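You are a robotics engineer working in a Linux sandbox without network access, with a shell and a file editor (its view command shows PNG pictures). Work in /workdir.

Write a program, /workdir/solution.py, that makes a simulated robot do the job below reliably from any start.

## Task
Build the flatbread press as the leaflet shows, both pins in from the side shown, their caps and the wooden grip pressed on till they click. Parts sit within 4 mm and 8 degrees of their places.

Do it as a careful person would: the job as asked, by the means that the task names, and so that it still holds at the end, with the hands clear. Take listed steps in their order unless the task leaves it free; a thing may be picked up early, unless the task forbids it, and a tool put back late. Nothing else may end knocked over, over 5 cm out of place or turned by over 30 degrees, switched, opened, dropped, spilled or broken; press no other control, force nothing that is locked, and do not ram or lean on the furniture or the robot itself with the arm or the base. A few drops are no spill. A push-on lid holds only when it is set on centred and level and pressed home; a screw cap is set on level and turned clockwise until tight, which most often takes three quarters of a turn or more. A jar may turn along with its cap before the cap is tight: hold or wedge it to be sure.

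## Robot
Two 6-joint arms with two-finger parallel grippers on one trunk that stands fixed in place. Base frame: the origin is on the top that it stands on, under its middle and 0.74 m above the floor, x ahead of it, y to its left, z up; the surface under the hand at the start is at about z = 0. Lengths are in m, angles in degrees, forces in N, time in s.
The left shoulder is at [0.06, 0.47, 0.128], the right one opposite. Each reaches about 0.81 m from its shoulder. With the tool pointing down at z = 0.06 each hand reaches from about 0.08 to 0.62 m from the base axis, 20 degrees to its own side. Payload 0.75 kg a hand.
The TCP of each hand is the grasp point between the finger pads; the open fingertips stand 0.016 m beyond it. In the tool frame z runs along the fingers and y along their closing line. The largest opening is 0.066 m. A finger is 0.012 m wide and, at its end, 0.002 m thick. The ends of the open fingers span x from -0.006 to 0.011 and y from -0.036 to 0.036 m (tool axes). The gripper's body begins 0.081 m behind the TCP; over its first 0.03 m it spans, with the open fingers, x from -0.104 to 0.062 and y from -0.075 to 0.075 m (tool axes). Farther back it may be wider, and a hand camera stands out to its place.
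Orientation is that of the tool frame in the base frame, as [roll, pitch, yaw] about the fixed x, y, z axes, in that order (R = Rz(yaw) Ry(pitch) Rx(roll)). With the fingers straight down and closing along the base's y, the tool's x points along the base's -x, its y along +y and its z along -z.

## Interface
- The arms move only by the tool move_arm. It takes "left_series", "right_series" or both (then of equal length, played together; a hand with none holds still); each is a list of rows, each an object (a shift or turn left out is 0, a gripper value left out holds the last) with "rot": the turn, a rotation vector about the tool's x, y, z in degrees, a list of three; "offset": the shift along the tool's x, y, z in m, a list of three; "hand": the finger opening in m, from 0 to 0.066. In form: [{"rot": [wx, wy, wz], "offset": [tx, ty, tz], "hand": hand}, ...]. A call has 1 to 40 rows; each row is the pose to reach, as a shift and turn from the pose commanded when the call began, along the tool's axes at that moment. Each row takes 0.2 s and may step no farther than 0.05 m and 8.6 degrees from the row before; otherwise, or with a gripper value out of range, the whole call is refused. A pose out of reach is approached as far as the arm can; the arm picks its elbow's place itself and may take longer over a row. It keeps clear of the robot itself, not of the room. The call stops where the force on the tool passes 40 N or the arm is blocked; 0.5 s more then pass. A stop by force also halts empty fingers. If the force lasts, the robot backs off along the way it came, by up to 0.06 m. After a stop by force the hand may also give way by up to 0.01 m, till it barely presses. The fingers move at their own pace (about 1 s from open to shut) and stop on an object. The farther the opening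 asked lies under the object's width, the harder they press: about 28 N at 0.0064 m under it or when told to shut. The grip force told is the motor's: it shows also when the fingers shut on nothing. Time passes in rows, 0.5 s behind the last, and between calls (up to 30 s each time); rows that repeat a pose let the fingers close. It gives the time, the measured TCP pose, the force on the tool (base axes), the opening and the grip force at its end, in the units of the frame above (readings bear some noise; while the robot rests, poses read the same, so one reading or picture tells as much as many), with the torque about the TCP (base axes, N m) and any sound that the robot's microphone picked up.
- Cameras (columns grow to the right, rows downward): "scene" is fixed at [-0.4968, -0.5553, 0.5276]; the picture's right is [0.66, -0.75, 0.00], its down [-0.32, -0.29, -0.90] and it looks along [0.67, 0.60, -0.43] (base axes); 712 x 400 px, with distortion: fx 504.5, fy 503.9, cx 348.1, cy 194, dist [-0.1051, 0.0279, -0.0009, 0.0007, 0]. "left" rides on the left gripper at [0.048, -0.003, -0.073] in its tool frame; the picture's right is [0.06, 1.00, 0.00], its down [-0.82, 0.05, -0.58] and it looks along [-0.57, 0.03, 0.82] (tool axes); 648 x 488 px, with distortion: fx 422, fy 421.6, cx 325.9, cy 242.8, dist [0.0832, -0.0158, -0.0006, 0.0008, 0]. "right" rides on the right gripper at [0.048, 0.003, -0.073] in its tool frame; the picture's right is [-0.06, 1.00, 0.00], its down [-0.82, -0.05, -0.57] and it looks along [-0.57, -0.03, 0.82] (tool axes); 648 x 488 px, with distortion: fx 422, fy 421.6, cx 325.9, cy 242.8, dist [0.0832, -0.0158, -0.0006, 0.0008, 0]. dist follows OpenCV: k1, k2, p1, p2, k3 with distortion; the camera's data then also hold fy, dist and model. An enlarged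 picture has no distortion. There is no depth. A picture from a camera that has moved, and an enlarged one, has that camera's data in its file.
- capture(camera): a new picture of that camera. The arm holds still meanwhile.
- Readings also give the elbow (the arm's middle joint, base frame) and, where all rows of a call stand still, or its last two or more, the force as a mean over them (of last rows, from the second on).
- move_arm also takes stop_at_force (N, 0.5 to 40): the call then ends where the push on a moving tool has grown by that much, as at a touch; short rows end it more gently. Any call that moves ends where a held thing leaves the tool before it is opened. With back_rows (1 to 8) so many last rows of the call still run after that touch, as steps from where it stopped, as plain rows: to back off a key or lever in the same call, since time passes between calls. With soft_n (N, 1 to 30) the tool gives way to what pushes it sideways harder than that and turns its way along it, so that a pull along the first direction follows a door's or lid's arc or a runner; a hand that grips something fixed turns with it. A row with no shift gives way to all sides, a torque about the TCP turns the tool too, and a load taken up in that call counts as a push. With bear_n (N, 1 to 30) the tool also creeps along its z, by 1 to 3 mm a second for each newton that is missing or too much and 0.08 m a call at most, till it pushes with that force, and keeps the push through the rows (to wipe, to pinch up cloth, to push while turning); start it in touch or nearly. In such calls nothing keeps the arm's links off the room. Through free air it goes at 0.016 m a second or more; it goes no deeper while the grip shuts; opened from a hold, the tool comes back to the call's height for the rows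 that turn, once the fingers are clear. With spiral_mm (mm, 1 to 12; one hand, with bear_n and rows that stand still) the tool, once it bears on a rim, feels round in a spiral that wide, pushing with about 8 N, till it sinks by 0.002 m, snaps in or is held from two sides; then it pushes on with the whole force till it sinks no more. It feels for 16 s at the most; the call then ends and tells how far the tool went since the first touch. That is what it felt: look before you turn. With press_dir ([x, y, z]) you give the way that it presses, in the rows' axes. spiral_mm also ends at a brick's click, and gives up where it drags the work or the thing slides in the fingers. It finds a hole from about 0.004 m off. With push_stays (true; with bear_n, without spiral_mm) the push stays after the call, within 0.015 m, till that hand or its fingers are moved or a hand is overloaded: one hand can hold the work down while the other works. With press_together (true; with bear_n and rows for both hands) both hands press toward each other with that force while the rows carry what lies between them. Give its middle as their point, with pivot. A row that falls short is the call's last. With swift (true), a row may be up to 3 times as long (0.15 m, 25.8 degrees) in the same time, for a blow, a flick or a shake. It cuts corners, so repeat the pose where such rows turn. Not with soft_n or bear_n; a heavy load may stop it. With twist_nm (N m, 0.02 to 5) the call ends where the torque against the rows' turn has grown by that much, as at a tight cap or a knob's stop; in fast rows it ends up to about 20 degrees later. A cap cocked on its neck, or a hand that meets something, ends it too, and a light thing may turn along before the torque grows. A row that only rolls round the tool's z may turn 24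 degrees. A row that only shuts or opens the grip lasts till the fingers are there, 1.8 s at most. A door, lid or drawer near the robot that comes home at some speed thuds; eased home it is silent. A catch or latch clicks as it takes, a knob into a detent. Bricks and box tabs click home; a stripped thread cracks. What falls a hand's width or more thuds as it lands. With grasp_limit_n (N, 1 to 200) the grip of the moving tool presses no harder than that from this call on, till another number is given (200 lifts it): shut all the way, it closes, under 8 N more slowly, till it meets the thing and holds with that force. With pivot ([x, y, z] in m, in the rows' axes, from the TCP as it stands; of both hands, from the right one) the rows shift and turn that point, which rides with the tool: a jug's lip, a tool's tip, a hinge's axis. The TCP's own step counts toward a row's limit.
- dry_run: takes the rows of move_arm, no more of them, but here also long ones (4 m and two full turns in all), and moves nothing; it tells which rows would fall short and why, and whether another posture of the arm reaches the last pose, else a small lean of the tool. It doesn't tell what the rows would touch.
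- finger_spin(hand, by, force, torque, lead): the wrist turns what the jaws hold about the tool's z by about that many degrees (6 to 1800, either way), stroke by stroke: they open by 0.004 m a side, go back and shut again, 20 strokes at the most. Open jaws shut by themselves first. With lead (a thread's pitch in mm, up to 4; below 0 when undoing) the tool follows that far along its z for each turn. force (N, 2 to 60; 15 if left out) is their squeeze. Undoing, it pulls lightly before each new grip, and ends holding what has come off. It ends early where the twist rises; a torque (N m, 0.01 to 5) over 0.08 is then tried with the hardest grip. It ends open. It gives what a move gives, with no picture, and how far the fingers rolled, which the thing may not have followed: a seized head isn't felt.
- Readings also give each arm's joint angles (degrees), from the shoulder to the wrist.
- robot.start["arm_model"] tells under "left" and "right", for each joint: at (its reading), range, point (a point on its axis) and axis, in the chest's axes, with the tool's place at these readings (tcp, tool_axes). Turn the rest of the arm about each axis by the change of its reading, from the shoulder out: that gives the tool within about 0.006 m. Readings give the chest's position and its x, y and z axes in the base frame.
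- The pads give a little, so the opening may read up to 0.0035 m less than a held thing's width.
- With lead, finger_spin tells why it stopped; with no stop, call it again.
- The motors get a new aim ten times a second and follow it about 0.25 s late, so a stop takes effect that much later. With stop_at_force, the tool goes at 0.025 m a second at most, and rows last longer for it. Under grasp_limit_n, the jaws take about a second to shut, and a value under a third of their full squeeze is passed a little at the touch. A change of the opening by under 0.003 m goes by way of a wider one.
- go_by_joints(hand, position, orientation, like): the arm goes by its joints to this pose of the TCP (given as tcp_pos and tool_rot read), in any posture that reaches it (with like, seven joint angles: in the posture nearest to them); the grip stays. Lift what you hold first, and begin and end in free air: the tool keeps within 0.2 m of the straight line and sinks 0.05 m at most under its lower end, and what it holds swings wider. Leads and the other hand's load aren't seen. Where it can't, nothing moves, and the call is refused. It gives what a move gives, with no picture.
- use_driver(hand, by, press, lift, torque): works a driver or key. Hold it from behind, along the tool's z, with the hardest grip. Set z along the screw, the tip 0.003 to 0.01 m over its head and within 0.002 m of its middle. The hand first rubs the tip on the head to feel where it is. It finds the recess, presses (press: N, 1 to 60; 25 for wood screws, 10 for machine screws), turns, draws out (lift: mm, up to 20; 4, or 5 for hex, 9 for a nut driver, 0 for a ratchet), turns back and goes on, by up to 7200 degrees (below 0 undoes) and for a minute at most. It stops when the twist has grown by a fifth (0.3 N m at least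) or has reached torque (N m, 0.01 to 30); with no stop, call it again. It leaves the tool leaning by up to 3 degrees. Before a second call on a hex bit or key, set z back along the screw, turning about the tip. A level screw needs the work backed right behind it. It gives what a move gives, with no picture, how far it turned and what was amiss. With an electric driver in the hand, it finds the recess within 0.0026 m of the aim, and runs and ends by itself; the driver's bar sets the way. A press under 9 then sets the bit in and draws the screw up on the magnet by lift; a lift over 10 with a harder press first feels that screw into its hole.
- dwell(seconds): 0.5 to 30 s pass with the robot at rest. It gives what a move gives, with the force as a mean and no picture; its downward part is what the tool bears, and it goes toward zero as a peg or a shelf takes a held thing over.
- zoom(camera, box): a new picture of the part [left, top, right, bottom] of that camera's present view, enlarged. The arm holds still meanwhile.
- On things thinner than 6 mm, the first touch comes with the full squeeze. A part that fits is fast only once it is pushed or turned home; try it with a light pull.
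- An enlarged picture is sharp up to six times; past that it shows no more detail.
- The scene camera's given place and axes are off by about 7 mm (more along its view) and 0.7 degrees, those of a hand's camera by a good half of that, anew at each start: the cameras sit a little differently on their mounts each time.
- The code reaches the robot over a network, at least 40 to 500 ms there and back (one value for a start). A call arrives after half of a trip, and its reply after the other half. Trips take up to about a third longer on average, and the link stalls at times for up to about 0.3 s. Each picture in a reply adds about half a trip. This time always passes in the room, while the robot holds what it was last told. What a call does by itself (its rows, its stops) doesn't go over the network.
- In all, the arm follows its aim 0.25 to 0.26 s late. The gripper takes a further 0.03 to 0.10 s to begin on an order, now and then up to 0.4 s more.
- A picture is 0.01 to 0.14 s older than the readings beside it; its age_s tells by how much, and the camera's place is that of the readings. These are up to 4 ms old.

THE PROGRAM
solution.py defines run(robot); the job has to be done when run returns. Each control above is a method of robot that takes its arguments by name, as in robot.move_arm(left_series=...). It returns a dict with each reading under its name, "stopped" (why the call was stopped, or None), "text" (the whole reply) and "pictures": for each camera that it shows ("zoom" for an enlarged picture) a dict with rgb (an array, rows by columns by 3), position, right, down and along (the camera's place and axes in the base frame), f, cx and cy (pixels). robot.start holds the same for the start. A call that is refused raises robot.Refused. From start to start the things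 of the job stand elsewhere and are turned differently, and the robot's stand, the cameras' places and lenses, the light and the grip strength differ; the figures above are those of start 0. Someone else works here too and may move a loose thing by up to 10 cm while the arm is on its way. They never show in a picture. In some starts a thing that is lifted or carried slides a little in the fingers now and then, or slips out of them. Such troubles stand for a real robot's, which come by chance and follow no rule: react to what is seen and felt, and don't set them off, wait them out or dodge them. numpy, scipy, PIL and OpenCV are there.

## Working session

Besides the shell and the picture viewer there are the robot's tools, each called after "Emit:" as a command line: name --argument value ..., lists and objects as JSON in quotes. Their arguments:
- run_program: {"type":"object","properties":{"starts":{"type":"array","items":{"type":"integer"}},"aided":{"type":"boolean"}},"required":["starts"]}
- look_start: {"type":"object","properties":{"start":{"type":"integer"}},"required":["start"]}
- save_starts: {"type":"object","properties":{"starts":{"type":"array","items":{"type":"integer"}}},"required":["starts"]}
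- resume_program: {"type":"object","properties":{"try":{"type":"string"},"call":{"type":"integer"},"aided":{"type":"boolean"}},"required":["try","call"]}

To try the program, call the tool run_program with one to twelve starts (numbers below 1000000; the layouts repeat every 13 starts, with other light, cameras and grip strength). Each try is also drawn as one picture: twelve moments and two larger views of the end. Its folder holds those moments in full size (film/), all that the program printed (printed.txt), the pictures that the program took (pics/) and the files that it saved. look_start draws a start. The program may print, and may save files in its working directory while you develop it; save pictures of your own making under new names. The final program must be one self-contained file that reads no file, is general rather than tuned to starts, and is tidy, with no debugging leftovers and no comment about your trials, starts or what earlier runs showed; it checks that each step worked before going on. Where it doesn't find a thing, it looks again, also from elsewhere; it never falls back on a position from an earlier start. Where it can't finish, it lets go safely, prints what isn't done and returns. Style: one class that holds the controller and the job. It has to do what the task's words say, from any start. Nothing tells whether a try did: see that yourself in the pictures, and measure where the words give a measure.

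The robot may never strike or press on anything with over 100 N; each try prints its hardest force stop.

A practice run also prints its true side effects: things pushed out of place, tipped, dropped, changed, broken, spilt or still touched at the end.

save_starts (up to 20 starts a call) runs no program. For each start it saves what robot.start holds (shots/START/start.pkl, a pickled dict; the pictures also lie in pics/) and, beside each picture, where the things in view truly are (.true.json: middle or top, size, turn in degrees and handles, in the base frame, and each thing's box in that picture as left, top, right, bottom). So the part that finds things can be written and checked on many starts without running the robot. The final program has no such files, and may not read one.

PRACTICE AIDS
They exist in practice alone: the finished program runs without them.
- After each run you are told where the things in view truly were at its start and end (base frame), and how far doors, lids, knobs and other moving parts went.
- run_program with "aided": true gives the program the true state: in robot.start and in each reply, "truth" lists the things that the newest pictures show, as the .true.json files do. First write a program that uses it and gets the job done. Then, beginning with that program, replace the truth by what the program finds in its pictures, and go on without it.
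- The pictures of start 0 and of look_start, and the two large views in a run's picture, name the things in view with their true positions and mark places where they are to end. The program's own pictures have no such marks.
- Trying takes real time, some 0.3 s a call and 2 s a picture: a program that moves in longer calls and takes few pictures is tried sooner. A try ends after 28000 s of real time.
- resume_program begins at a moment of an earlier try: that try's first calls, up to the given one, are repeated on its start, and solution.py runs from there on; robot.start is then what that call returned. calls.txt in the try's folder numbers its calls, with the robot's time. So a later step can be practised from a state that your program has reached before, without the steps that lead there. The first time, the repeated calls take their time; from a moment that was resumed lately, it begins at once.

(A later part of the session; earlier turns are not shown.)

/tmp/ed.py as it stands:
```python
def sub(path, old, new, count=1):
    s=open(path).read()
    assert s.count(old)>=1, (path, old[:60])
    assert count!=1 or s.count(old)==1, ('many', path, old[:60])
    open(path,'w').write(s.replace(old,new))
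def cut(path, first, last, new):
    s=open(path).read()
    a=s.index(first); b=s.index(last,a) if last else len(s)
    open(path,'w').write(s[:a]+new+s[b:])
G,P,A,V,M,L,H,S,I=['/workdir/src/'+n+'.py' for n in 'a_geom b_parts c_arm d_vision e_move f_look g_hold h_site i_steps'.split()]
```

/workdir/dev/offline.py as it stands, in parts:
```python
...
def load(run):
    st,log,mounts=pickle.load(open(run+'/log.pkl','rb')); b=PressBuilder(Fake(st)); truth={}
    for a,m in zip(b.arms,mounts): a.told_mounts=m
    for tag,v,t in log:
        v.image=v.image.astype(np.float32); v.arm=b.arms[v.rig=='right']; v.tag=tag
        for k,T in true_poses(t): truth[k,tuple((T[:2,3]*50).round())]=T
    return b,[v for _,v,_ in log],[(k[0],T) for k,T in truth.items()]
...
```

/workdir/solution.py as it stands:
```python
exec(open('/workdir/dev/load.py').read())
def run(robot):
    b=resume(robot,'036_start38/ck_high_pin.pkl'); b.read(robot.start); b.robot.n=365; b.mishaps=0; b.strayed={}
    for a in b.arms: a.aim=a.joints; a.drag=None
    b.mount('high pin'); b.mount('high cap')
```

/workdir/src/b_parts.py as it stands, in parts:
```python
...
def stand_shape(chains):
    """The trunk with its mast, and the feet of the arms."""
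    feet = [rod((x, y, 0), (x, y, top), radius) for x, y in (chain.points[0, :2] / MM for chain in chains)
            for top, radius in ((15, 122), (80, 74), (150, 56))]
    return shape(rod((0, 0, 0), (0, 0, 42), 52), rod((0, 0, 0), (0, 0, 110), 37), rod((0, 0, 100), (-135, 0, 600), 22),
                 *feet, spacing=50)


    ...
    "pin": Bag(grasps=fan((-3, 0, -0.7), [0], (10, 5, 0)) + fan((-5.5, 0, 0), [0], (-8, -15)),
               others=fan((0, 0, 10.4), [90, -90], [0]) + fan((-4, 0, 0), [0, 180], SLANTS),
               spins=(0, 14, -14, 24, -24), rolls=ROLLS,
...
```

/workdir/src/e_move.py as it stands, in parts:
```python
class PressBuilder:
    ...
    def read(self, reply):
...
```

```bash
cd /workdir; grep -v "   look" runs/040_start38/printed.txt | cut -c1-260 | head -12; grep "   look" runs/040_start38/printed.txt | head -4 | cut -c1-200
```

```text
#365 == mount high pin t=0 cpu=1
 lw -2 lw -4 lw -2 lw -4 lw -2 lw -2 lw -2 lw -2 lw 0 lw -4 lw -2 lw 8#382 grasp high pin [122.3 354.8 12.1 | -0.0 0.2 -90.7] [0.5 2.1 8.5 | -165.5 -14.5 176.3] margin 7
 lw -2 lw -2 lw -2 lw -2 lw 10#387 grasp high pin [122.3 354.8 12.1 | -0.0 0.2 -90.7] [-3.9 -0.0 10.6 | 180.0 20.0 -0.0] margin 5
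#398 take left high pin True 18.6 m=0.72 [-3.9 0.0 7.1 | -165.5 16.1 179.9]
#430 BACK OUT high pin
#487 judge lever 0.77(122) [-0.4  0.2 -0.7] high pin 0.89(328) [-3.5  0.1  0.3] swing -0.2
#489 state base [189.1 22.8 1.2 | -0.4 -0.6 75.5] lever [-0.4 0.2 -0.7 | 0.1 -0.1 -0.1] high pin [-3.5 0.1 0.3 | -0.0 -1.1 0.0]
#489 == mount high cap t=652 cpu=13
#491 inspect high cap moved 5 mm 180 deg
#492 grasp high cap [271.6 -93.8 9.5 | -0.3 0.3 68.7] [-1.1 0.0 11.6 | 180.0 20.0 180.0] margin 17
#500 take right high cap True 18.4 m=0.99 [3.1 -0.0 10.9 | 179.7 -19.3 179.8]
#501 NO HELPER
#409    look [-71.1   1.6   2. ] [15.6 -1.8  2.8] 0.93(42) 0.93(226) | 0.81(273) 0.88(218)
#412    look [-67.1   0.1   0. ] [15.1  0.1  0.1] 1.00(54) 0.92(226) | 0.84(266) 0.92(212)
#418    look [-56.5   0.5   0.4] [14.5  0.9 -0.9] 0.95(82) 0.87(181) | 0.91(271) 0.97(111)
#421    look [-51.7  -0.   -0.1] [13.8  0.8 -1.1] 0.98(87) 0.87(180) | 0.92(273) 0.98(121)
```

```bash
cd /workdir; python3 - <<'EOF'
exec(open('/tmp/ed.py').read())
sub(P,"((15, 122), (80, 74), (150, 56))","((15, 114), (80, 74), (150, 56))")
sub(P,"others=fan((0, 0, 10.4), [90, -90], [0]) + fan((-4, 0, 0), [0, 180], SLANTS),","others=fan((-7, 0, 0), [0], [-25]) + fan((0, 0, 10.4), [90, -90], [0]) + fan((-4, 0, 0), [0, 180], SLANTS),")
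EOF
cp /tmp/harness.py solution.py; cat solution.py; python3 -c "exec(open('dev/load.py').read())"; rm -rf old/src_041; cp -r src old/src_041; df -h /workdir | tail -1
```

```text
exec(open('/workdir/dev/load.py').read())
def run(robot):
    Dev(Rec(robot)).build()
/dev/vda        252G  3.8G   78G   5% /
```

Emit:
run_program --starts '[45,40,41,42,43,44,46,47,48,49,50,51]' --aided true

```text
start 45: the program ran to its end; ended at 972 s after 695 calls; force stops 0; side effects: none; picture: runs/041_start45/film.png
truly, at the start (base frame, m): press base middle [0.23, 0.091, 0.033], turned 151.0 degrees; press plate middle [0.064, -0.204, 0.013], turned 163.0 degrees; press lever middle [0.15, 0.253, 0.008], turned 91.0 degrees; hinge pin middle [0.242, 0.376, 0.016], turned 180.0 degrees; hinge pin middle [0.178, 0.376, 0.016], turned 180.0 degrees; wooden grip middle [0.011, 0.333, 0.012], turned 108.0 degrees; pin cap middle [0.267, -0.141, 0.01], turned -180.0 degrees; pin cap middle [0.269, -0.227, 0.01], turned 172.0 degrees
truly, at the end (base frame, m): press base middle [0.243, 0.065, 0.033], turned 130.0 degrees; press plate middle [0.231, 0.056, 0.033], turned 131.0 degrees; press lever middle [0.232, 0.056, 0.054], turned 130.0 degrees; hinge pin middle [0.168, 0.004, 0.033], turned 41.0 degrees; hinge pin middle [0.317, 0.129, 0.053], turned 40.0 degrees; wooden grip middle [0.131, -0.028, 0.054], turned 130.0 degrees; pin cap middle [0.338, 0.104, 0.053], turned -140.0 degrees; pin cap middle [0.19, -0.02, 0.033], turned -139.0 degrees
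rgin 13
#598 take left grip True 22.8 m=0.86 [-3.8 -0.0 11.8 | 179.8 -15.3 -179.7]
#610    look [-40.2   1.2   0.1] [ 0.6 -0.7 -0.8] 0.85(623) 0.78(164) 0.88(177) | 0.85(534) 0.87(176) 0.80(156)
#613    look [-40.3   0.4  -0.3] [-0.6  0.4 -0.3] 0.86(522) 0.81(150) 0.91(176) | 0.89(498) 0.88(175) 0.87(160)
#619    look [-28.    1.3  -2.6] [0.2 0.5 0.3] 0.92(289) 0.89(158) 0.94(172) | 0.93(386) 0.90(172) 0.81(178)
#623    look [-28.9   0.1  -0.5] [-0.2  0.8  0.1] 0.92(281) 0.91(152) 0.93(172) | 0.95(417) 0.96(170) 0.83(176)
#626    look [-26.3   1.3  -3.1] [-0.2  0.8 -0.2] 0.87(278) 0.89(159) 0.93(173) | 0.93(402) 0.89(153) 0.84(167)
#629    look [-26.2   1.4  -2.9] [-0.2 -0.  -0.4] 0.92(245) 0.92(152) 0.91(171) | 0.96(416) 0.98(156) 0.81(171)
#632    look [-26.1   1.3  -2.6] [-0.1 -0.5 -0.1] 0.93(261) 0.92(151) 0.92(172) | 0.94(394) 0.99(157) 0.86(171)
#632 BACK OUT grip
#638    look [-40.6  -1.6   6.5] [-0.5  2.1 -0.3] 0.81(540) 0.83(125) 0.91(176) | 0.90(506) 0.94(175) 0.83(158)
#641    look [-40.1  -0.5   0.7] [ 0.4 -0.2  0. ] 0.85(524) 0.78(143) 0.90(177) | 0.89(508) 0.94(174) 0.85(158)
#647    look [-29.8   0.2   0.8] [ 1.9 -0.4  0.7] 0.89(261) 0.86(143) 0.97(172) | 0.90(413) 0.90(172) 0.79(177)
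#650    look [-29.1   0.8  -0.5] [ 2.  -0.5  0.2] 0.87(293) 0.90(148) 0.95(172) | 0.95(413) 0.96(172) 0.82(178)
#653    look [-28.5  -0.3   0.3] [ 2.2 -0.4  0.4] 0.90(276) 0.89(143) 0.94(173) | 0.94(396) 0.94(171) 0.83(178)
#656    look [-23.   -0.1   0.4] [ 1.5 -0.6 -0. ] 0.89(248) 0.92(125) 0.95(175) | 0.92(379) 0.95(132) 0.84(166)
#660    look [-15.3  -0.3   0.2] [ 0.7 -0.3  0.7] 0.82(170) 0.79(96) 0.91(179) | 0.86(337) 0.97(98) 0.76(162)
#664    look [-8.7 -0.  -0.1] [ 0.9 -1.4  0.3] 0.86(146) 0.86(75) 0.88(181) | 0.96(336) 0.92(103) 0.81(163)
#668    look [-3.1  0.4  0.3] [ 1.7 -1.5  0.6] 0.84(121) 0.85(59) 0.86(184) | 0.87(309) 0.74(92) 0.86(166)
#668 press [-3.1  0.4  0.3]
   #671 move_arm heard: snap
#674    look [ 0.7 -0.1  0.4] [ 1.4 -0.5  0.5] 0.94(117) 0.98(50) 0.85(191) | 0.94(264) 0.88(50) 0.80(178)
#677    look [-0.  -0.3  0.1] [2.7 0.5 1.1] 0.91(60) 0.88(47) 0.86(190) | 0.96(271) 1.00(50) 0.80(182)
#682 judge high cap 0.00(0) [-0.  0. -0.] grip 0.86(471) [0.3 0.5 0. ] swing 0.0
#686 state base [241.3 67.1 0.1 | 0.0 0.8 -139.9] high cap [-0.0 -0.0 -0.0 | 0.0 0.0 0.0] grip [0.4 0.6 0.4 | 2.3 0.3 -0.1]
#686 review
#693 judge high cap 0.00(0) [-0. -0.  0.] grip 0.83(238) [-0.9  0.1  0.3] swing -0.3
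The press is built.
#695 end t=972 cpu=172 rss=198

start 40: the program ran to its end; ended at 968 s after 572 calls; force stops 0; side effects: none; picture: runs/041_start40/film.png
truly, at the start (base frame, m): press base middle [0.238, 0.03, 0.033], turned -27.0 degrees; press plate middle [0.129, -0.239, 0.013], turned -28.0 degrees; press lever middle [0.135, 0.212, 0.008], turned 91.0 degrees; hinge pin middle [0.292, 0.326, 0.016], turned 180.0 degrees; hinge pin middle [0.228, 0.326, 0.016], turned 180.0 degrees; wooden grip middle [0.086, 0.299, 0.012], turned 76.0 degrees; pin cap middle [0.313, -0.191, 0.01], turned 180.0 degrees; pin cap middle [0.327, -0.256, 0.01], turned 167.0 degrees
truly, at the end (base frame, m): press base middle [0.237, 0.031, 0.033], turned -27.0 degrees; press plate middle [0.245, 0.044, 0.033], turned -27.0 degrees; press lever middle [0.244, 0.044, 0.054], turned -28.0 degrees; hinge pin middle [0.282, 0.116, 0.033], turned 62.0 degrees; hinge pin middle [0.194, -0.056, 0.053], turned 63.0 degrees; wooden grip middle [0.305, 0.16, 0.054], turned -28.0 degrees; pin cap middle [0.253, 0.131, 0.033], turned -118.0 degrees
 ] 0.98(150) 1.00(28) 0.98(128) | 0.94(280) 0.91(84) 0.92(68)
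#463    look [-4.3  0.4 -0.3] [-14.6   2.    0.1] 0.96(151) 0.89(28) 0.99(127) | 0.86(291) 0.94(114) 0.00(0)
#467 press [-4.2 -0.5  1.1]
   #469 move_arm heard: snap
#475 judge high pin 0.92(126) [-0.2  0.5 -0.5] high cap 0.98(186) [ 2.3  0.1 -0.7] swing -1.4
#479 state base [235.5 35.6 0.9 | 0.0 -0.2 64.6] high pin [-0.2 0.5 -0.5 | 0.0 0.2 -0.1] high cap [2.5 -0.5 -1.2 | -15.0 0.3 -0.1]
#479 == mount grip t=822 cpu=85
 lw 24#486 grasp grip [78.2 297.5 13.4 | 0.1 -0.1 -12.3] [-2.0 0.0 8.8 | 180.0 -15.0 180.0] margin 22
#498 take left grip True 22.8 m=0.96 [-4.1 0.0 8.6 | 178.5 16.0 179.7]
#511    look [-43.   -2.1  -2.6] [-0.8  1.1  0.3] 0.88(301) 0.90(112) 0.85(183) | 0.94(351) 0.99(154) 0.85(153)
#515    look [-41.4   0.1  -0.1] [ 0.3 -0.1 -0.1] 0.83(300) 0.81(139) 0.85(182) | 0.91(345) 0.98(151) 0.87(161)
#521    look [-30.    0.1  -0.1] [ 1.5 -0.9 -0.5] 0.87(320) 0.89(134) 0.86(157) | 0.93(271) 0.94(151) 0.94(151)
#524    look [-25.4   0.2  -1.9] [ 1.3 -0.5 -0.6] 0.88(313) 0.94(130) 0.86(157) | 0.91(262) 0.88(142) 0.96(153)
#527    look [-24.2   0.4  -0.7] [ 1.3 -0.7 -0.1] 0.93(318) 0.96(129) 0.85(153) | 0.91(237) 0.87(113) 0.94(152)
#530    look [-19.1   0.1  -0.4] [ 1.2 -0.8 -0.6] 0.89(283) 0.92(125) 0.86(153) | 0.93(224) 0.91(101) 0.94(153)
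#533    look [-16.8  -0.4   0.3] [ 1.4 -0.8 -0.5] 0.90(260) 0.93(122) 0.87(151) | 0.93(221) 0.89(97) 0.96(150)
#537    look [-7.9  0.   0.7] [ 0.9 -0.6 -0.7] 0.91(170) 0.97(64) 0.88(159) | 0.96(256) 0.95(98) 0.95(141)
#541    look [-4.7  0.   0.7] [ 1.1 -0.2 -0.8] 0.92(137) 0.97(58) 0.82(164) | 0.96(250) 0.99(94) 0.94(139)
#544    look [-3.1 -0.1 -0.2] [ 1.1  0.1 -0.7] 0.92(133) 0.94(55) 0.82(164) | 0.96(253) 1.00(94) 0.97(133)
#544 press [-3.1 -0.1 -0.2]
   #548 move_arm heard: snap
#551    look [-0.4  0.1  0.2] [ 2.4 -0.6 -0.6] 0.92(111) 1.00(40) 0.84(167) | 0.96(209) 1.00(76) 0.96(128)
#554    look [-0.5  0.1  0.2] [ 2.4 -0.7 -0.2] 0.89(106) 0.93(40) 0.84(168) | 0.95(205) 0.99(76) 0.98(131)
#557    look [-0.4  0.1  0.3] [ 2.2 -0.  -0.2] 0.89(109) 0.92(38) 0.83(167) | 0.97(250) 1.00(94) 0.99(130)
#562 judge high cap 0.00(0) [-0.  0. -0.] grip 0.93(415) [-0.5  0.   0.2] swing -0.9
#564 state base [236.1 34.8 -1.1 | 0.3 -0.6 64.5] high cap [-0.0 -0.0 -0.0 | 0.0 0.0 -0.0] grip [-0.3 1.0 0.3 | 1.6 -0.3 -0.4]
#564 review
#570 judge high cap 0.00(0) [-0.  0. -0.] grip 0.83(233) [-0.9 -0.1  0.3] swing -0.8
The press is built.
#572 end t=968 cpu=101 rss=202

start 41: the program ran to its end; ended at 1120 s after 858 calls; force stops 1, the hardest at 40 N; side effects: none; picture: runs/041_start41/film.png
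truly, at the start (base frame, m): press base middle [0.194, -0.005, 0.033], turned 87.0 degrees; press plate middle [0.123, -0.289, 0.013], turned -104.0 degrees; press lever middle [0.127, 0.145, 0.008], turned 97.0 degrees; hinge pin middle [0.242, 0.326, 0.016], turned 180.0 degrees; hinge pin middle [0.178, 0.326, 0.016], turned 180.0 degrees; wooden grip middle [-0.041, 0.261, 0.012], turned 124.0 degrees; pin cap middle [0.262, -0.176, 0.01], turned -166.0 degrees; pin cap middle [0.324, -0.174, 0.01], turned -159.0 degrees
truly, at the end (base frame, m): press base middle [0.246, -0.014, 0.033], turned 29.0 degrees; press plate middle [0.238, -0.001, 0.033], turned 29.0 degrees; press lever middle [0.24, -0.001, 0.054], turned 29.0 degrees; hinge pin middle [0.201, 0.071, 0.033], turned 118.0 degrees; hinge pin middle [0.294, -0.099, 0.053], turned 119.0 degrees; wooden grip middle [0.177, 0.114, 0.054], turned 29.0 degrees; pin cap middle [0.265, -0.115, 0.053], turned 119.0 degrees; pin cap middle [0.172, 0.056, 0.033], turned 118.0 degrees
5(182) 0.96(28) 1.00(132) | 0.91(280) 0.95(87) 0.95(87)
#752    look [-13.    0.5   0.2] [ 0.6 -1.6  0. ] 0.97(149) 0.95(21) 0.99(132) | 0.90(273) 0.97(82) 0.95(92)
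#755    look [-8.7 -0.4 -0.4] [ 0.8 -2.1  0.1] 0.88(164) 0.95(21) 0.98(132) | 0.91(276) 0.96(83) 0.98(80)
#758    look [-5.6  1.   1.4] [ 0.2 -1.3 -0.2] 0.96(152) 0.90(21) 0.99(132) | 0.88(270) 0.86(81) 0.97(75)
#765    look [-4.9  1.5  2.3] [ 0.2 -1.   0.4] 0.82(175) 0.81(21) 0.96(132) | 0.88(87) 0.86(36) 1.00(38)
#769 press [-4.8  1.4  2.3]
   #773 move_arm heard: snap
#779 judge high pin 1.00(95) [-0.4 -0.1 -0.6] high cap 0.96(196) [ 1.8 -0.3 -0.2] swing -3.3
#781 state base [252.6 -18.7 0.1 | -0.1 -0.1 118.6] high pin [-0.4 -0.1 -0.6 | 0.0 0.0 0.0] high cap [2.2 -0.1 -0.8 | 1.7 0.1 -0.0]
#781 == mount grip t=1006 cpu=150
 lw 24#788 grasp grip [-36.2 254.6 14.6 | 0.0 0.3 33.2] [-7.2 0.0 10.6 | 180.0 15.0 180.0] margin 22
#800 take left grip True 23.2 m=0.87 [-2.8 -0.0 11.8 | 179.6 -15.9 -179.8]
#810    look [-42.6   5.5  -7. ] [ 0.1  3.6 -0. ] 0.77(519) 0.86(180) 0.93(173) | 0.92(371) 0.91(175) 0.90(160)
#813    look [-40.    0.3  -0.1] [-0.1  0.3 -0.2] 0.70(541) 0.90(161) 0.96(172) | 0.92(376) 0.90(175) 0.91(172)
#819    look [-29.6   0.2   0.1] [-0.2 -0.3 -0.6] 0.95(229) 0.95(128) 0.95(163) | 0.91(249) 0.91(164) 0.94(160)
#822    look [-25.    0.7  -1.3] [-0.1 -0.1 -0.5] 0.93(204) 0.92(127) 0.95(164) | 0.96(237) 1.00(152) 0.94(157)
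#825    look [-24.1   0.1  -0.6] [ 0.   0.1 -0.2] 0.93(219) 0.88(121) 0.94(165) | 0.94(215) 0.94(130) 0.95(158)
#828    look [-20.9  -0.2  -0.2] [ 0.2 -0.9 -0.7] 0.91(204) 0.96(106) 0.95(172) | 0.88(224) 0.89(124) 0.96(160)
#831    look [-18.8  -0.2   0.7] [ 0.1 -0.2 -0.5] 0.95(179) 0.92(97) 0.97(167) | 0.88(218) 0.83(120) 0.95(160)
#835    look [-11.   -0.3   0.6] [-0.  -0.4 -1. ] 0.98(135) 0.97(78) 0.97(173) | 0.96(203) 0.94(104) 0.94(159)
#839    look [-3.8 -0.3  0.4] [ 0.1 -0.1 -1.1] 0.93(104) 0.89(63) 0.95(180) | 0.95(192) 1.00(90) 0.96(151)
#839 press [-3.8 -0.3  0.4]
   #841 move_arm heard: snap
#844    look [-0.4 -0.2  0.4] [-0.1  0.1  0.1] 0.98(94) 0.96(56) 0.93(184) | 0.97(192) 0.95(90) 0.92(143)
#849 judge high cap 0.00(0) [-0. -0.  0.] grip 0.92(426) [-0.6 -0.   0.1] swing -0.5
#851 state base [250.6 -21.2 0.3 | -0.3 -0.0 118.0] high cap [-0.0 -0.0 0.0 | -0.0 -0.0 0.0] grip [0.8 0.5 0.4 | -1.4 -0.1 0.1]
#851 review
#857 judge high cap 0.00(0) [-0.  0.  0.] grip 0.82(251) [ 0.3 -0.1  0.1] swing -0.6
The press is built.
#858 end t=1120 cpu=173 rss=194

start 42: the program ran to its end; ended at 948 s after 649 calls; force stops 0; side effects: none; picture: runs/041_start42/film.png
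truly, at the start (base frame, m): press base middle [0.191, -0.023, 0.033], turned -96.0 degrees; press plate middle [0.26, 0.329, 0.013], turned -103.0 degrees; press lever middle [0.124, -0.165, 0.008], turned -100.0 degrees; hinge pin middle [0.058, -0.276, 0.016], turned 0.0 degrees; hinge pin middle [0.122, -0.276, 0.016], turned 0.0 degrees; wooden grip middle [0.341, -0.208, 0.012], turned -97.0 degrees; pin cap middle [0.03, 0.128, 0.01], turned -42.0 degrees; pin cap middle [0.147, 0.188, 0.01], turned -20.0 degrees
truly, at the end (base frame, m): press base middle [0.191, -0.023, 0.033], turned -96.0 degrees; press plate middle [0.207, -0.024, 0.033], turned -96.0 degrees; press lever middle [0.206, -0.024, 0.054], turned -96.0 degrees; hinge pin middle [0.095, -0.014, 0.053], turned -6.0 degrees; hinge pin middle [0.288, -0.034, 0.033], turned -7.0 degrees; wooden grip middle [0.336, -0.039, 0.054], turned -96.0 degrees; pin cap middle [0.098, 0.019, 0.053], turned -6.0 degrees; pin cap middle [0.291, -0.002, 0.033], turned -6.0 degrees; leaflet middle [0.512, 0.0, 0.133], turned -93.0 degrees
 [-0.6 -1.4  1.9] 0.95(166) 0.91(49) 0.97(133) | 0.93(381) 0.92(151) 0.83(96)
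#537    look [-23.5  -0.3  -1.7] [-0.   0.2 -0.4] 0.95(190) 0.90(65) 0.97(134) | 0.94(384) 0.92(153) 0.84(86)
#543    look [-13.1   0.6   0.4] [ 0.3  0.4 -1.8] 0.97(145) 0.90(29) 0.98(134) | 0.98(256) 0.93(58) 0.95(78)
#546    look [-12.6  -0.2  -0.2] [ 0.1  0.6 -1.8] 0.98(147) 0.90(29) 0.98(134) | 0.99(253) 0.96(53) 0.90(76)
#549    look [-7.3  0.  -0.6] [ 0.2 -0.3 -1.6] 0.99(148) 1.00(23) 0.99(134) | 0.99(231) 1.00(32) 0.96(67)
#552    look [-6.3 -0.6  0.6] [ 0.2 -0.  -0.9] 0.99(149) 1.00(24) 0.97(134) | 1.00(229) 1.00(28) 0.97(66)
#564    look [-5.8 -0.6  0.6] [0.1 0.  0.4] 0.99(139) 1.00(23) 0.97(132) | 0.92(68) 0.98(24) 0.80(15)
#568 press [-5.8 -0.7  0.5]
   #571 move_arm heard: snap
#577 judge high pin 1.00(58) [ 0.5 -0.1 -0.5] high cap 0.96(180) [ 3.2 -0.2 -0.4] swing 1.0
#581 state base [191.6 -23.5 1.0 | -0.3 -0.3 -6.1] high pin [0.5 -0.1 -0.5 | 0.0 0.1 -0.0] high cap [2.7 -0.1 -0.9 | -0.4 0.3 -0.0]
#581 == mount grip t=832 cpu=112
#585 grasp grip [336.3 -211.8 12.3 | -0.0 0.3 172.4] [-4.5 0.0 10.0 | 180.0 0.0 180.0] margin 22
#595 take right grip True 23.0 m=0.90 [-4.6 0.0 9.7 | 179.9 0.0 180.0]
#604    look [-40.9   0.4  -1.3] [ 1.7  0.  -0.3] 0.86(338) 0.86(164) 0.94(205) | 0.96(404) 0.96(171) 0.90(153)
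#607    look [-40.8   1.7  -0.3] [ 0.  -0.3 -0.7] 0.83(320) 0.82(165) 0.95(205) | 0.97(388) 0.96(153) 0.87(152)
#613    look [-29.4   0.2  -0.6] [-0.1 -0.4 -0.2] 0.87(285) 0.86(144) 0.89(174) | 0.96(277) 0.94(163) 0.94(142)
#616    look [-23.3   0.3   0.5] [-0.  -0.3 -0.1] 0.87(237) 0.83(123) 0.89(177) | 0.95(212) 0.92(109) 0.93(141)
#620    look [-16.    0.3   0.3] [ 0.2 -0.2  0. ] 0.84(213) 0.76(100) 0.90(179) | 0.97(227) 0.97(114) 0.95(142)
#624    look [-10.   -0.4   0. ] [ 0.1 -0.2 -0.3] 0.84(155) 0.74(68) 0.93(183) | 0.99(207) 0.99(101) 0.94(138)
#628    look [-4.4 -0.3  0.5] [ 0.2 -0.2 -0.5] 0.88(116) 0.90(52) 0.92(185) | 0.98(150) 0.98(74) 0.93(133)
#628 press [-4.4 -0.3  0.5]
   #631 move_arm heard: snap
#634    look [-0.3 -0.5  0.6] [1.  0.2 0. ] 0.96(80) 0.93(41) 0.95(185) | 0.87(209) 0.98(91) 0.93(127)
#639 judge high cap 0.00(0) [-0. -0.  0.] grip 0.90(411) [-0.9  0.1  0.4] swing -0.4
#641 state base [190.4 -24.4 -0.9 | -0.1 -0.5 -6.4] high cap [-0.0 0.0 0.0 | -0.0 0.0 -0.0] grip [0.0 0.5 0.3 | 1.9 -0.4 -0.4]
#641 review
#648 judge high cap 0.00(0) [-0. -0.  0.] grip 0.89(250) [-1.3  0.2  0.3] swing -0.1
The press is built.
#649 end t=948 cpu=130 rss=192

start 43: the program ran to its end; ended at 1366 s after 894 calls; force stops 0; side effects: none; picture: runs/041_start43/film.png
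truly, at the start (base frame, m): press base middle [0.178, 0.072, 0.033], turned -12.0 degrees; press plate middle [0.244, 0.347, 0.013], turned -9.0 degrees; press lever middle [0.094, -0.119, 0.008], turned -99.0 degrees; hinge pin middle [0.058, -0.276, 0.016], turned 0.0 degrees; hinge pin middle [0.122, -0.276, 0.016], turned 0.0 degrees; wooden grip middle [0.252, -0.253, 0.012], turned -82.0 degrees; pin cap middle [0.015, 0.218, 0.01], turned -23.0 degrees; pin cap middle [0.049, 0.307, 0.01], turned -19.0 degrees; leaflet middle [0.433, -0.088, 0.133], turned -98.0 degrees
truly, at the end (base frame, m): press base middle [0.202, 0.072, 0.033], turned -164.0 degrees; press plate middle [0.205, 0.057, 0.033], turned -163.0 degrees; press lever middle [0.206, 0.057, 0.054], turned -164.0 degrees; hinge pin middle [0.173, 0.164, 0.054], turned -75.0 degrees; hinge pin middle [0.227, -0.021, 0.033], turned -74.0 degrees; wooden grip middle [0.252, -0.253, 0.012], turned -82.0 degrees; pin cap middle [0.258, -0.012, 0.033], turned -74.0 degrees; pin cap middle [0.049, 0.307, 0.01], turned -19.0 degrees; leaflet middle [0.433, -0.088, 0.133], turned -98.0 degrees
6(210) 0.85(120)
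#527    look [-8.   1.5  2.5] [31.  -1.7  1.3] 0.98(68) 0.88(89) | 0.88(211) 0.84(116)
#530    look [-3.5 -0.3 -0.8] [31.4  0.6 -0.5] 1.00(62) 0.89(92) | 0.88(209) 0.79(86)
#533    look [-2.2 -1.2 -1.7] [31.6  1.4 -1.3] 1.00(68) 0.87(87) | 0.89(211) 0.76(72)
#537 judge lever 0.91(128) [-0.3  0.8 -0.5] high pin 0.91(301) [-1.9  0.5 -0.6] swing -0.5
#541 state base [205.9 72.7 0.9 | 0.2 -0.3 -73.7] lever [-0.3 0.8 -0.5 | 0.0 -0.0 -0.4] high pin [-1.9 0.5 -0.6 | 0.0 0.2 -0.1]
#541 == mount high cap t=845 cpu=140
Trouble: the high cap can't be made out.
#565 LET GO [None, None]
#569 review
#573 judge lever 1.00(63) [-0.4  0.8 -0.1] high pin 0.77(171) [-2.  -0.2 -0.8] swing 0.1
#577 == mount high cap t=898 cpu=148
Trouble: the high cap can't be made out.
#601 LET GO [None, None]
#605 review
#609 judge lever 1.00(64) [-0.4  0.8 -0.1] high pin 0.78(172) [-2.  -0.2 -0.7] swing 0.4
#614 == mount high cap t=952 cpu=155
Trouble: the high cap can't be made out.
#638 LET GO [None, None]
#642 review
#646 judge lever 1.00(63) [-0.4  0.8 -0.1] high pin 0.77(171) [-1.9 -0.2 -0.7] swing 0.0
#650 == mount high cap t=1007 cpu=165
Trouble: the high cap can't be made out.
#674 LET GO [None, None]
#678 review
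#682 judge lever 1.00(63) [-0.4  0.8 -0.1] high pin 0.77(165) [-1.9 -0.2 -0.6] swing 0.1
#686 == mount high cap t=1063 cpu=175
Trouble: the high cap can't be made out.
#710 LET GO [None, None]
#714 review
#718 judge lever 0.78(85) [-0.4 -0.  -0.1] high pin 0.79(165) [-1.8 -0.3 -0.5] swing 1.9
#722 == mount high cap t=1118 cpu=185
Trouble: the high cap can't be made out.
#746 LET GO [None, None]
#750 review
#754 judge lever 1.00(69) [-0.4  0.8 -0. ] high pin 0.77(176) [-1.8 -0.3 -0.6] swing -0.4
#758 == mount high cap t=1173 cpu=195
Trouble: the high cap can't be made out.
#782 LET GO [None, None]
#786 review
#790 judge lever 0.83(85) [-0.4 -0.  -0.1] high pin 0.79(171) [-1.9 -0.3 -0.6] swing 1.8
#794 == mount high cap t=1226 cpu=203
Trouble: the high cap can't be made out.
#818 LET GO [None, None]
#822 review
#826 judge lever 1.00(64) [-0.4  0.8 -0.1] high pin 0.77(167) [-1.8 -0.2 -0.6] swing -0.3
#830 == mount high cap t=1281 cpu=212
Trouble: the high cap can't be made out.
#854 LET GO [None, None]
#858 review
#862 judge lever 1.00(64) [-0.4  0.8 -0.1] high pin 0.77(168) [-1.9 -0.2 -0.7] swing 0.1
#866 == mount high cap t=1335 cpu=221
Trouble: the high cap can't be made out.
#890 LET GO [None, None]
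Not done: high cap, grip
#894 end t=1366 cpu=225 rss=194

start 44: the program ran to its end; ended at 1007 s after 702 calls; force stops 0; side effects: none; picture: runs/041_start44/film.png
truly, at the start (base frame, m): press base middle [0.168, 0.075, 0.033], turned 91.0 degrees; press plate middle [0.287, 0.388, 0.013], turned 170.0 degrees; press lever middle [0.105, -0.185, 0.008], turned -98.0 degrees; hinge pin middle [0.058, -0.276, 0.016], turned 0.0 degrees; hinge pin middle [0.122, -0.276, 0.016], turned 0.0 degrees; wooden grip middle [0.243, -0.287, 0.012], turned -80.0 degrees; pin cap middle [0.114, 0.236, 0.01], turned -4.0 degrees; pin cap middle [0.143, 0.306, 0.01], turned -18.0 degrees; leaflet middle [0.433, -0.067, 0.133], turned -88.0 degrees
truly, at the end (base frame, m): press base middle [0.205, 0.003, 0.033], turned 165.0 degrees; press plate middle [0.202, -0.012, 0.033], turned 165.0 degrees; press lever middle [0.202, -0.01, 0.054], turned 165.0 degrees; hinge pin middle [0.23, 0.097, 0.053], turned -105.0 degrees; hinge pin middle [0.178, -0.089, 0.033], turned -104.0 degrees; wooden grip middle [0.168, -0.137, 0.054], turned 165.0 degrees; pin cap middle [0.21, -0.097, 0.033], turned 76.0 degrees; pin cap middle [0.261, 0.089, 0.053], turned -105.0 degrees; leaflet middle [0.433, -0.067, 0.133], turned -88.0 degrees
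 3.   -1.2] 1.00(146) 1.00(32) 0.98(130) | 0.95(272) 0.93(75) 0.94(81)
#595    look [-12.9  -0.6  -0.2] [-15.2   3.2  -1.1] 0.98(144) 0.97(34) 0.98(130) | 0.98(268) 0.94(79) 0.93(75)
#598    look [-7.7  0.3  1.2] [-15.2   3.2  -1.2] 0.98(153) 1.00(33) 0.97(130) | 0.95(274) 0.92(77) 0.97(56)
#601    look [-6.2  0.   0.1] [-15.3   3.6  -0.7] 0.98(151) 1.00(34) 0.96(130) | 0.96(266) 0.94(76) 0.94(45)
#611    look [-6.9  1.2  2. ] [-15.1   2.9  -0.7] 0.99(157) 1.00(34) 0.96(131) | 0.94(260) 0.97(121) 0.00(0)
#616 press [-7.1  1.2  2.1]
   #618 move_arm heard: snap
#624 judge high pin 0.96(143) [-0.6  0.6 -0.7] high cap 0.99(172) [ 2.1  0.3 -0.6] swing 1.5
#627 state base [208.2 2.3 0.4 | -0.0 -0.7 -105.4] high pin [-0.6 0.6 -0.7 | 0.0 0.2 -0.2] high cap [2.6 -0.4 -1.3 | -13.7 0.5 -0.7]
#627 == mount grip t=896 cpu=144
 lw 24#634 grasp grip [243.3 -288.1 13.3 | 0.2 0.3 -170.2] [-7.2 0.0 10.6 | 180.0 15.0 180.0] margin 22
#644 take right grip True 22.6 m=0.84 [-4.0 -0.0 11.7 | 179.9 -15.3 -179.6]
#654    look [-41.6  -1.   -0.3] [-0.7  1.1 -0.4] 0.90(379) 0.80(128) 0.94(194) | 0.89(381) 0.91(144) 0.88(159)
#657    look [-40.7   1.1  -1.3] [ 0.1  0.2 -0.5] 0.83(412) 0.74(119) 0.94(193) | 0.93(382) 0.94(145) 0.89(156)
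#663    look [-29.7   0.3   0.2] [-0.1 -0.3 -0.4] 0.91(273) 0.87(97) 0.99(162) | 0.97(259) 0.99(145) 0.92(152)
#666    look [-23.6  -0.1   0.6] [-0.1  0.  -0.4] 0.93(238) 0.84(80) 0.99(164) | 0.94(223) 1.00(112) 0.93(152)
#670    look [-14.7   0.3   0.7] [ 0.  -0.1  0.4] 0.94(171) 0.88(61) 0.99(169) | 0.95(221) 0.99(108) 0.93(152)
#674    look [-7.2  0.1 -0.1] [-0.7  0.7  0.7] 0.96(138) 0.93(52) 0.95(171) | 0.96(199) 0.99(94) 0.91(142)
#677    look [-3.5  0.1 -0.4] [-0.4  0.3  0.8] 0.99(126) 0.98(48) 0.94(174) | 0.97(195) 0.99(91) 0.93(134)
#677 press [-3.5  0.1 -0.4]
   #679 move_arm heard: snap
#682    look [0.7 0.1 0.7] [-0.6  0.4  0. ] 0.98(96) 0.97(38) 0.94(179) | 0.91(143) 0.96(37) 0.93(132)
#685    look [0.6 0.2 0.9] [-0.7  0.8  0. ] 0.99(98) 0.98(40) 0.92(180) | 0.85(165) 0.97(56) 0.93(132)
#688    look [0.5 0.1 1. ] [-0.9  0.4  0. ] 0.98(95) 0.98(40) 0.93(184) | 0.80(166) 0.96(54) 0.92(132)
#693 judge high cap 0.00(0) [-0.  0. -0.] grip 0.95(414) [-0.2  0.2  0.5] swing 0.6
#695 state base [207.8 4.4 0.1 | 0.2 0.2 -105.5] high cap [-0.0 0.0 0.0 | 0.0 -0.0 -0.0] grip [0.5 -0.5 0.6 | -0.3 -0.1 0.2]
#695 review
#701 judge high cap 0.00(0) [-0. -0. -0.] grip 0.80(234) [ 0.5 -0.2  0.1] swing 0.7
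The press is built.
#702 end t=1007 cpu=167 rss=192

start 46: the program ran to its end; ended at 986 s after 744 calls; force stops 0; side effects: none; picture: runs/041_start46/film.png
truly, at the start (base frame, m): press base middle [0.177, 0.082, 0.033], turned 15.0 degrees; press plate middle [0.287, 0.343, 0.013], turned 83.0 degrees; press lever middle [0.217, -0.078, 0.008], turned -91.0 degrees; hinge pin middle [0.058, -0.276, 0.016], turned 0.0 degrees; hinge pin middle [0.122, -0.276, 0.016], turned 0.0 degrees; wooden grip middle [0.247, -0.199, 0.012], turned -78.0 degrees; pin cap middle [0.011, 0.156, 0.01], turned 22.0 degrees; pin cap middle [-0.023, 0.221, 0.01], turned -5.0 degrees; leaflet middle [0.485, -0.077, 0.133], turned -85.0 degrees
truly, at the end (base frame, m): press base middle [0.217, 0.078, 0.033], turned -161.0 degrees; press plate middle [0.223, 0.064, 0.033], turned -161.0 degrees; press lever middle [0.222, 0.065, 0.054], turned -161.0 degrees; hinge pin middle [0.184, 0.169, 0.053], turned -71.0 degrees; hinge pin middle [0.248, -0.013, 0.033], turned -70.0 degrees; wooden grip middle [0.265, -0.059, 0.054], turned -161.0 degrees; pin cap middle [0.215, 0.18, 0.053], turned -71.0 degrees; pin cap middle [0.279, -0.002, 0.033], turned -70.0 degrees; leaflet middle [0.485, -0.077, 0.133], turned -85.0 degrees
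 [ 0.6  1.2 -1. ] 1.00(146) 1.00(23) 0.99(135) | 0.97(275) 0.94(74) 0.91(76)
#631    look [-7.9 -0.3 -0.3] [ 0.2  0.8 -0.2] 0.99(157) 1.00(25) 0.99(134) | 0.97(259) 0.91(56) 0.93(62)
#634    look [-6.2  0.7  0.7] [ 0.9  1.  -0.1] 0.99(157) 1.00(24) 0.99(134) | 0.98(257) 0.93(54) 0.91(66)
#645    look [-5.4  0.9 -0.1] [0.  1.1 0.9] 0.99(160) 0.96(24) 0.99(134) | 0.91(199) 1.00(99) 0.00(0)
#650 press [-5.1  0.9 -0.1]
   #652 move_arm heard: snap
#658 judge high pin 0.99(82) [-0.5  0.3 -0.4] high cap 0.96(179) [ 1.8  0.2 -0.4] swing -2.6
#661 state base [211.7 75.3 0.2 | 0.1 -0.1 -70.5] high pin [-0.5 0.3 -0.4 | -0.0 -0.2 -0.0] high cap [2.3 -0.1 -0.8 | 0.4 0.2 -0.2]
#661 == mount grip t=877 cpu=175
#665 grasp grip [241.1 -202.7 12.1 | 0.0 0.2 -167.6] [-7.2 0.0 10.6 | 180.0 15.0 180.0] margin 22
#677 take right grip True 23.2 m=0.86 [-3.6 -0.1 12.3 | 179.6 -15.7 -179.4]
#687    look [-40.5   0.6 -11.8] [-0.7  7.8  0.7] 0.84(516) 0.85(188) 0.91(170) | 0.94(410) 0.95(172) 0.90(154)
#690    look [-38.3   0.6  -0.1] [-0.5  0.  -0. ] 0.86(603) 0.94(147) 0.93(170) | 0.94(389) 0.98(151) 0.90(172)
#696    look [-29.9  -1.6   1.1] [-0.9 -0.6  0.2] 0.85(325) 0.87(110) 0.96(162) | 0.95(244) 0.97(160) 0.95(173)
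#700    look [-29.1  -0.5  -0.3] [-0.7 -0.5 -0.4] 0.89(331) 0.90(114) 0.94(162) | 0.96(238) 0.97(160) 0.95(170)
#703    look [-25.3   0.2   0.2] [-0.9 -0.5 -0.4] 0.89(321) 0.88(103) 0.92(164) | 0.95(256) 0.96(160) 0.95(169)
#707    look [-18.1   0.1   0.5] [-1.2 -0.8  0.4] 0.87(243) 0.89(80) 0.96(169) | 0.91(196) 0.89(116) 0.95(172)
#711    look [-10.7   0.    0.3] [-0.6 -0.4  0.2] 0.95(153) 0.92(75) 0.96(174) | 0.89(177) 0.86(100) 0.96(166)
#715    look [-3.3  0.3  0.2] [-0.8 -0.2  0.1] 0.95(110) 0.92(63) 0.92(177) | 0.89(173) 0.86(90) 0.97(157)
#715 press [-3.3  0.3  0.2]
   #719 move_arm heard: snap
#722    look [ 0.3 -0.1  0.2] [-1.5  0.1 -0. ] 0.95(98) 0.91(57) 0.89(177) | 0.87(142) 0.76(54) 0.98(156)
#725    look [ 0.7 -0.1  0.3] [-1.8  0.1 -0. ] 0.95(98) 0.91(56) 0.90(177) | 0.95(146) 0.99(53) 0.98(155)
#728    look [ 0.7 -0.1  0.2] [-1.8 -0.  -0.1] 0.94(99) 0.90(56) 0.87(181) | 0.94(143) 0.97(54) 0.97(155)
#733 judge high cap 0.90(84) [ 2.2 -0.3  0.1] grip 0.92(416) [0.7 0.1 0.2] swing -0.0
#735 state base [210.4 75.9 -0.2 | 0.2 0.3 -70.5] high cap [2.0 -0.2 0.4 | -6.6 0.0 -1.5] grip [0.8 0.2 0.5 | -2.5 0.1 -0.2]
#735 review
#742 judge high cap 0.00(0) [-0. -0.  0.] grip 0.81(239) [0.4 0.  0.2] swing -0.0
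The press is built.
#744 end t=986 cpu=193 rss=194

start 47: the program ran to its end; ended at 1019 s after 804 calls; force stops 0; side effects: none; picture: runs/041_start47/film.png
truly, at the start (base frame, m): press base middle [0.2, -0.006, 0.033], turned 110.0 degrees; press plate middle [0.055, -0.269, 0.013], turned -47.0 degrees; press lever middle [0.127, 0.234, 0.008], turned 85.0 degrees; hinge pin middle [0.242, 0.326, 0.016], turned 180.0 degrees; hinge pin middle [0.178, 0.326, 0.016], turned 180.0 degrees; wooden grip middle [0.038, 0.32, 0.012], turned 117.0 degrees; pin cap middle [0.209, -0.199, 0.01], turned 158.0 degrees; pin cap middle [0.278, -0.253, 0.01], turned -155.0 degrees
truly, at the end (base frame, m): press base middle [0.246, 0.05, 0.033], turned 139.0 degrees; press plate middle [0.236, 0.039, 0.033], turned 140.0 degrees; press lever middle [0.237, 0.039, 0.054], turned 140.0 degrees; hinge pin middle [0.182, -0.022, 0.033], turned 49.0 degrees; hinge pin middle [0.308, 0.125, 0.053], turned -131.0 degrees; wooden grip middle [0.152, -0.061, 0.054], turned 140.0 degrees; pin cap middle [0.207, -0.044, 0.033], turned -131.0 degrees; pin cap middle [0.333, 0.104, 0.053], turned -131.0 degrees
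 30.5] [-3.5 0.0 10.0 | 180.0 0.0 -0.0] margin 22
#643 take left grip True 23.0 m=0.96 [3.3 0.0 9.3 | 179.2 -0.4 -0.4]
#644 PUT DOWN grip
#652  at [60.4 299.9 13.4 | 0.1 -0.1 30.0]
 lw 20#659 grasp grip [60.2 300.4 13.1 | 0.4 0.1 29.8] [-4.5 0.0 10.0 | 180.0 0.0 180.0] margin 8
 lw 18#660 grasp grip [60.2 300.4 13.1 | 0.4 0.1 29.8] [-3.5 0.0 10.0 | 180.0 0.0 -0.0] margin 22
#670 take left grip True 22.8 m=0.95 [3.6 0.0 10.0 | 179.0 -0.6 0.2]
#671 PUT DOWN grip
#683  at [60.1 300.1 13.1 | -0.5 0.2 30.3]
 lw 20#690 grasp grip [60.1 300.5 13.1 | 0.5 0.2 30.4] [-4.5 0.0 10.0 | 180.0 0.0 180.0] margin 8
 lw 18#691 grasp grip [60.1 300.5 13.1 | 0.5 0.2 30.4] [-3.5 0.0 10.0 | 180.0 0.0 -0.0] margin 22
#701 take left grip True 23.2 m=0.94 [3.7 0.0 9.7 | 178.8 -0.6 0.4]
#702 PUT DOWN grip
#712  at [60.0 299.0 13.4 | -0.5 0.5 29.8]
Trouble: the grip can't be picked up.
#712 LET GO [None, None]
#716 review
#721 judge high pin 0.82(107) [-0.7 -0.4 -1. ] high cap 0.92(180) [ 1.3 -0.1 -0.2] swing 0.6
#725 == mount grip t=894 cpu=149
 lw 20#732 grasp grip [60.6 299.2 13.0 | 0.4 0.1 30.0] [-4.5 0.0 10.0 | 180.0 0.0 180.0] margin 13
#742 take left grip True 22.6 m=0.95 [-4.9 0.0 9.6 | 178.9 -0.3 179.7]
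#757    look [-41.7   3.8  -4.2] [-0.8  0.2  0. ] 0.76(408) 0.70(222) 0.91(203) | 0.95(428) 0.99(165) 0.91(150)
#761    look [-40.5   0.2   1.5] [ 0.2 -0.1 -0.3] 0.77(344) 0.69(189) 0.96(184) | 0.93(451) 0.98(161) 0.92(146)
#767    look [-29.9   0.4  -0. ] [ 1.3 -0.6  0.1] 0.84(294) 0.81(155) 0.99(178) | 0.96(332) 0.99(156) 0.97(159)
#770    look [-24.    0.2   0.5] [ 1.1 -0.8  0.2] 0.82(273) 0.79(139) 0.98(173) | 0.90(317) 0.97(143) 0.90(156)
#774    look [-16.9   0.1   0.5] [ 1.9 -0.5  0.5] 0.85(210) 0.75(112) 0.96(176) | 0.96(302) 1.00(104) 0.95(156)
#778    look [-9.3  0.1  0.4] [ 2.1 -0.5  1. ] 0.85(142) 0.95(66) 0.95(178) | 0.95(303) 0.99(107) 0.95(154)
#782    look [-4.   1.2 -0.1] [ 1.9 -0.7  0.9] 0.87(110) 0.90(54) 0.96(188) | 0.90(292) 0.86(97) 0.93(153)
#782 press [-4.   1.2 -0.1]
   #784 move_arm heard: snap
#787    look [-0.7  0.1 -0.1] [ 2.  -0.2  0.1] 0.86(89) 0.92(46) 0.93(186) | 0.90(266) 0.89(86) 0.93(144)
#792 judge high cap 0.00(0) [-0.  0.  0.] grip 0.90(421) [-0.8  0.3 -0.1] swing 0.4
#796 state base [245.2 48.5 0.3 | -0.1 -0.2 -130.2] high cap [-0.0 -0.0 0.0 | -0.0 0.0 -0.0] grip [0.3 -0.1 0.5 | 2.1 -0.0 0.1]
#796 review
#802 judge high cap 0.00(0) [-0.  0.  0.] grip 0.86(232) [0.2 0.2 0.2] swing 0.1
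The press is built.
#804 end t=1019 cpu=180 rss=201

start 48: the program ran to its end; ended at 914 s after 611 calls; force stops 0; side effects: none; picture: runs/041_start48/film.png
truly, at the start (base frame, m): press base middle [0.23, 0.102, 0.033], turned -34.0 degrees; press plate middle [0.301, 0.384, 0.013], turned -18.0 degrees; press lever middle [0.197, -0.138, 0.008], turned -109.0 degrees; hinge pin middle [0.058, -0.276, 0.016], turned 0.0 degrees; hinge pin middle [0.122, -0.276, 0.016], turned 0.0 degrees; pin cap middle [0.009, 0.213, 0.01], turned -13.0 degrees; pin cap middle [-0.011, 0.263, 0.01], turned 14.0 degrees; leaflet middle [0.513, 0.013, 0.133], turned -88.0 degrees
truly, at the end (base frame, m): press base middle [0.252, 0.071, 0.033], turned -140.0 degrees; press plate middle [0.263, 0.059, 0.033], turned -140.0 degrees; press lever middle [0.262, 0.06, 0.054], turned -140.0 degrees; hinge pin middle [0.189, 0.144, 0.053], turned -50.0 degrees; hinge pin middle [0.313, -0.004, 0.033], turned -51.0 degrees; wooden grip middle [0.347, -0.041, 0.054], turned -140.0 degrees; pin cap middle [0.339, 0.017, 0.033], turned -51.0 degrees; pin cap middle [0.214, 0.165, 0.053], turned -50.0 degrees; leaflet middle [0.513, 0.013, 0.133], turned -88.0 degrees
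 0.1  0.7] 0.99(141) 0.89(19) 1.00(127) | 0.97(262) 0.89(64) 0.96(100)
#500    look [-12.4   0.5  -0.1] [-0.6  0.1  0.8] 0.99(144) 0.90(21) 0.99(128) | 0.96(260) 0.88(65) 0.98(100)
#503    look [-7.2 -0.  -0.3] [-1.2  0.3  0.8] 0.98(147) 0.95(21) 1.00(128) | 0.98(245) 0.94(50) 0.95(75)
#506    look [-7.   0.2 -0. ] [-0.8  0.1  1.1] 0.98(146) 0.90(21) 1.00(127) | 0.96(245) 0.83(47) 0.96(76)
#513    look [-7.4 -0.1 -0. ] [-1.  -0.1  1.6] 0.98(147) 0.91(23) 0.98(127) | 0.98(82) 0.97(29) 0.88(27)
#518 press [-7.1  0.   0.1]
   #521 move_arm heard: snap
#527 judge high pin 0.98(70) [-0.7  0.6 -0.6] high cap 0.95(179) [ 1.5 -0.  -0.3] swing -1.0
#530 state base [249.8 68.2 0.4 | -0.2 -0.2 -49.9] high pin [-0.7 0.6 -0.6 | 0.0 -0.0 0.3] high cap [2.2 -0.6 -0.9 | -1.0 0.3 0.3]
#530 == mount grip t=780 cpu=116
 lw 24#537 grasp grip [254.2 -295.4 12.4 | 0.1 0.2 -161.3] [-4.5 0.0 10.0 | 180.0 0.0 180.0] margin 22
#551 take right grip True 23.0 m=0.94 [-4.1 0.0 9.7 | 179.9 0.1 179.9]
#560    look [-39.6   2.1  -1.4] [ 0.7  0.5 -0.4] 0.77(362) 0.76(199) 0.91(190) | 0.97(364) 0.99(159) 0.89(166)
#566    look [-29.9  -0.2   0. ] [-0.8 -0.2 -0.6] 0.77(287) 0.75(154) 0.97(179) | 0.94(246) 0.96(149) 0.93(158)
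#569    look [-23.4   0.2  -0.2] [-1.2 -0.3 -0.5] 0.80(268) 0.80(140) 0.97(176) | 0.93(210) 0.96(111) 0.94(154)
#572    look [-22.6  -0.3  -0.4] [-1.8 -0.7 -0.9] 0.78(260) 0.77(137) 0.98(176) | 0.95(181) 0.96(110) 0.94(156)
#575    look [-21.4  -0.2  -0.4] [-1.1 -0.9 -0.7] 0.81(248) 0.74(132) 0.98(175) | 0.95(183) 0.97(106) 0.95(152)
#578    look [-18.5  -0.1  -0.3] [-1.1 -0.9 -0.7] 0.80(236) 0.79(122) 0.95(176) | 0.94(178) 0.96(100) 0.93(151)
#582    look [-9.9  0.2  0. ] [-0.9 -1.1 -0.9] 0.80(180) 0.71(76) 0.95(179) | 0.97(159) 0.96(83) 0.95(152)
#586    look [-4.  -0.4  0.3] [-0.9 -0.9 -0.9] 0.78(117) 0.63(53) 0.93(184) | 0.96(147) 0.96(70) 0.94(146)
#586 press [-4.  -0.4  0.3]
   #589 move_arm heard: snap
#592    look [ 0.5 -0.1  0.2] [-1.2 -0.  -0.3] 0.94(109) 1.00(41) 0.95(189) | 0.84(120) 0.98(34) 0.96(137)
#595    look [-0.5 -0.   0.1] [-0.5  0.1 -0.3] 0.88(76) 0.83(41) 0.93(188) | 0.92(195) 0.95(88) 0.95(137)
#600 judge high cap 0.00(0) [-0. -0. -0.] grip 0.92(414) [-1.   0.   0.1] swing 0.3
#602 state base [249.8 69.9 -0.9 | 0.1 0.1 -50.2] high cap [-0.0 -0.0 0.0 | -0.0 -0.0 0.0] grip [-0.4 -0.4 0.7 | -0.5 0.1 0.1]
#602 review
#609 judge high cap 0.00(0) [-0. -0.  0.] grip 0.86(233) [-0.2  0.1  0.2] swing 0.9
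The press is built.
#611 end t=914 cpu=148 rss=194

start 49: the program ran to its end; ended at 1014 s after 577 calls; force stops 0; side effects: none; picture: runs/041_start49/film.png
truly, at the start (base frame, m): press base middle [0.197, -0.038, 0.033], turned 95.0 degrees; press plate middle [0.087, -0.297, 0.013], turned -107.0 degrees; press lever middle [0.159, 0.137, 0.008], turned 103.0 degrees; hinge pin middle [0.242, 0.276, 0.016], turned 180.0 degrees; hinge pin middle [0.178, 0.276, 0.016], turned 180.0 degrees; wooden grip middle [-0.03, 0.139, 0.012], turned 61.0 degrees; pin cap middle [0.243, -0.198, 0.01], turned -172.0 degrees; pin cap middle [0.298, -0.186, 0.01], turned -140.0 degrees
truly, at the end (base frame, m): press base middle [0.247, -0.022, 0.033], turned 34.0 degrees; press plate middle [0.239, -0.009, 0.033], turned 34.0 degrees; press lever middle [0.239, -0.01, 0.054], turned 34.0 degrees; hinge pin middle [0.195, 0.059, 0.033], turned 124.0 degrees; hinge pin middle [0.303, -0.102, 0.053], turned 124.0 degrees; wooden grip middle [0.166, 0.099, 0.054], turned 34.0 degrees; pin cap middle [0.168, 0.041, 0.033], turned 124.0 degrees; pin cap middle [0.275, -0.12, 0.053], turned 124.0 degrees
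  -0.3 -0.4] 0.95(160) 0.85(41) 0.98(127) | 0.93(408) 0.88(172) 0.88(102)
#472    look [-12.2   1.5   1.2] [ 1.4  0.4 -1.5] 0.95(145) 0.73(22) 0.98(128) | 0.93(286) 0.87(85) 0.91(86)
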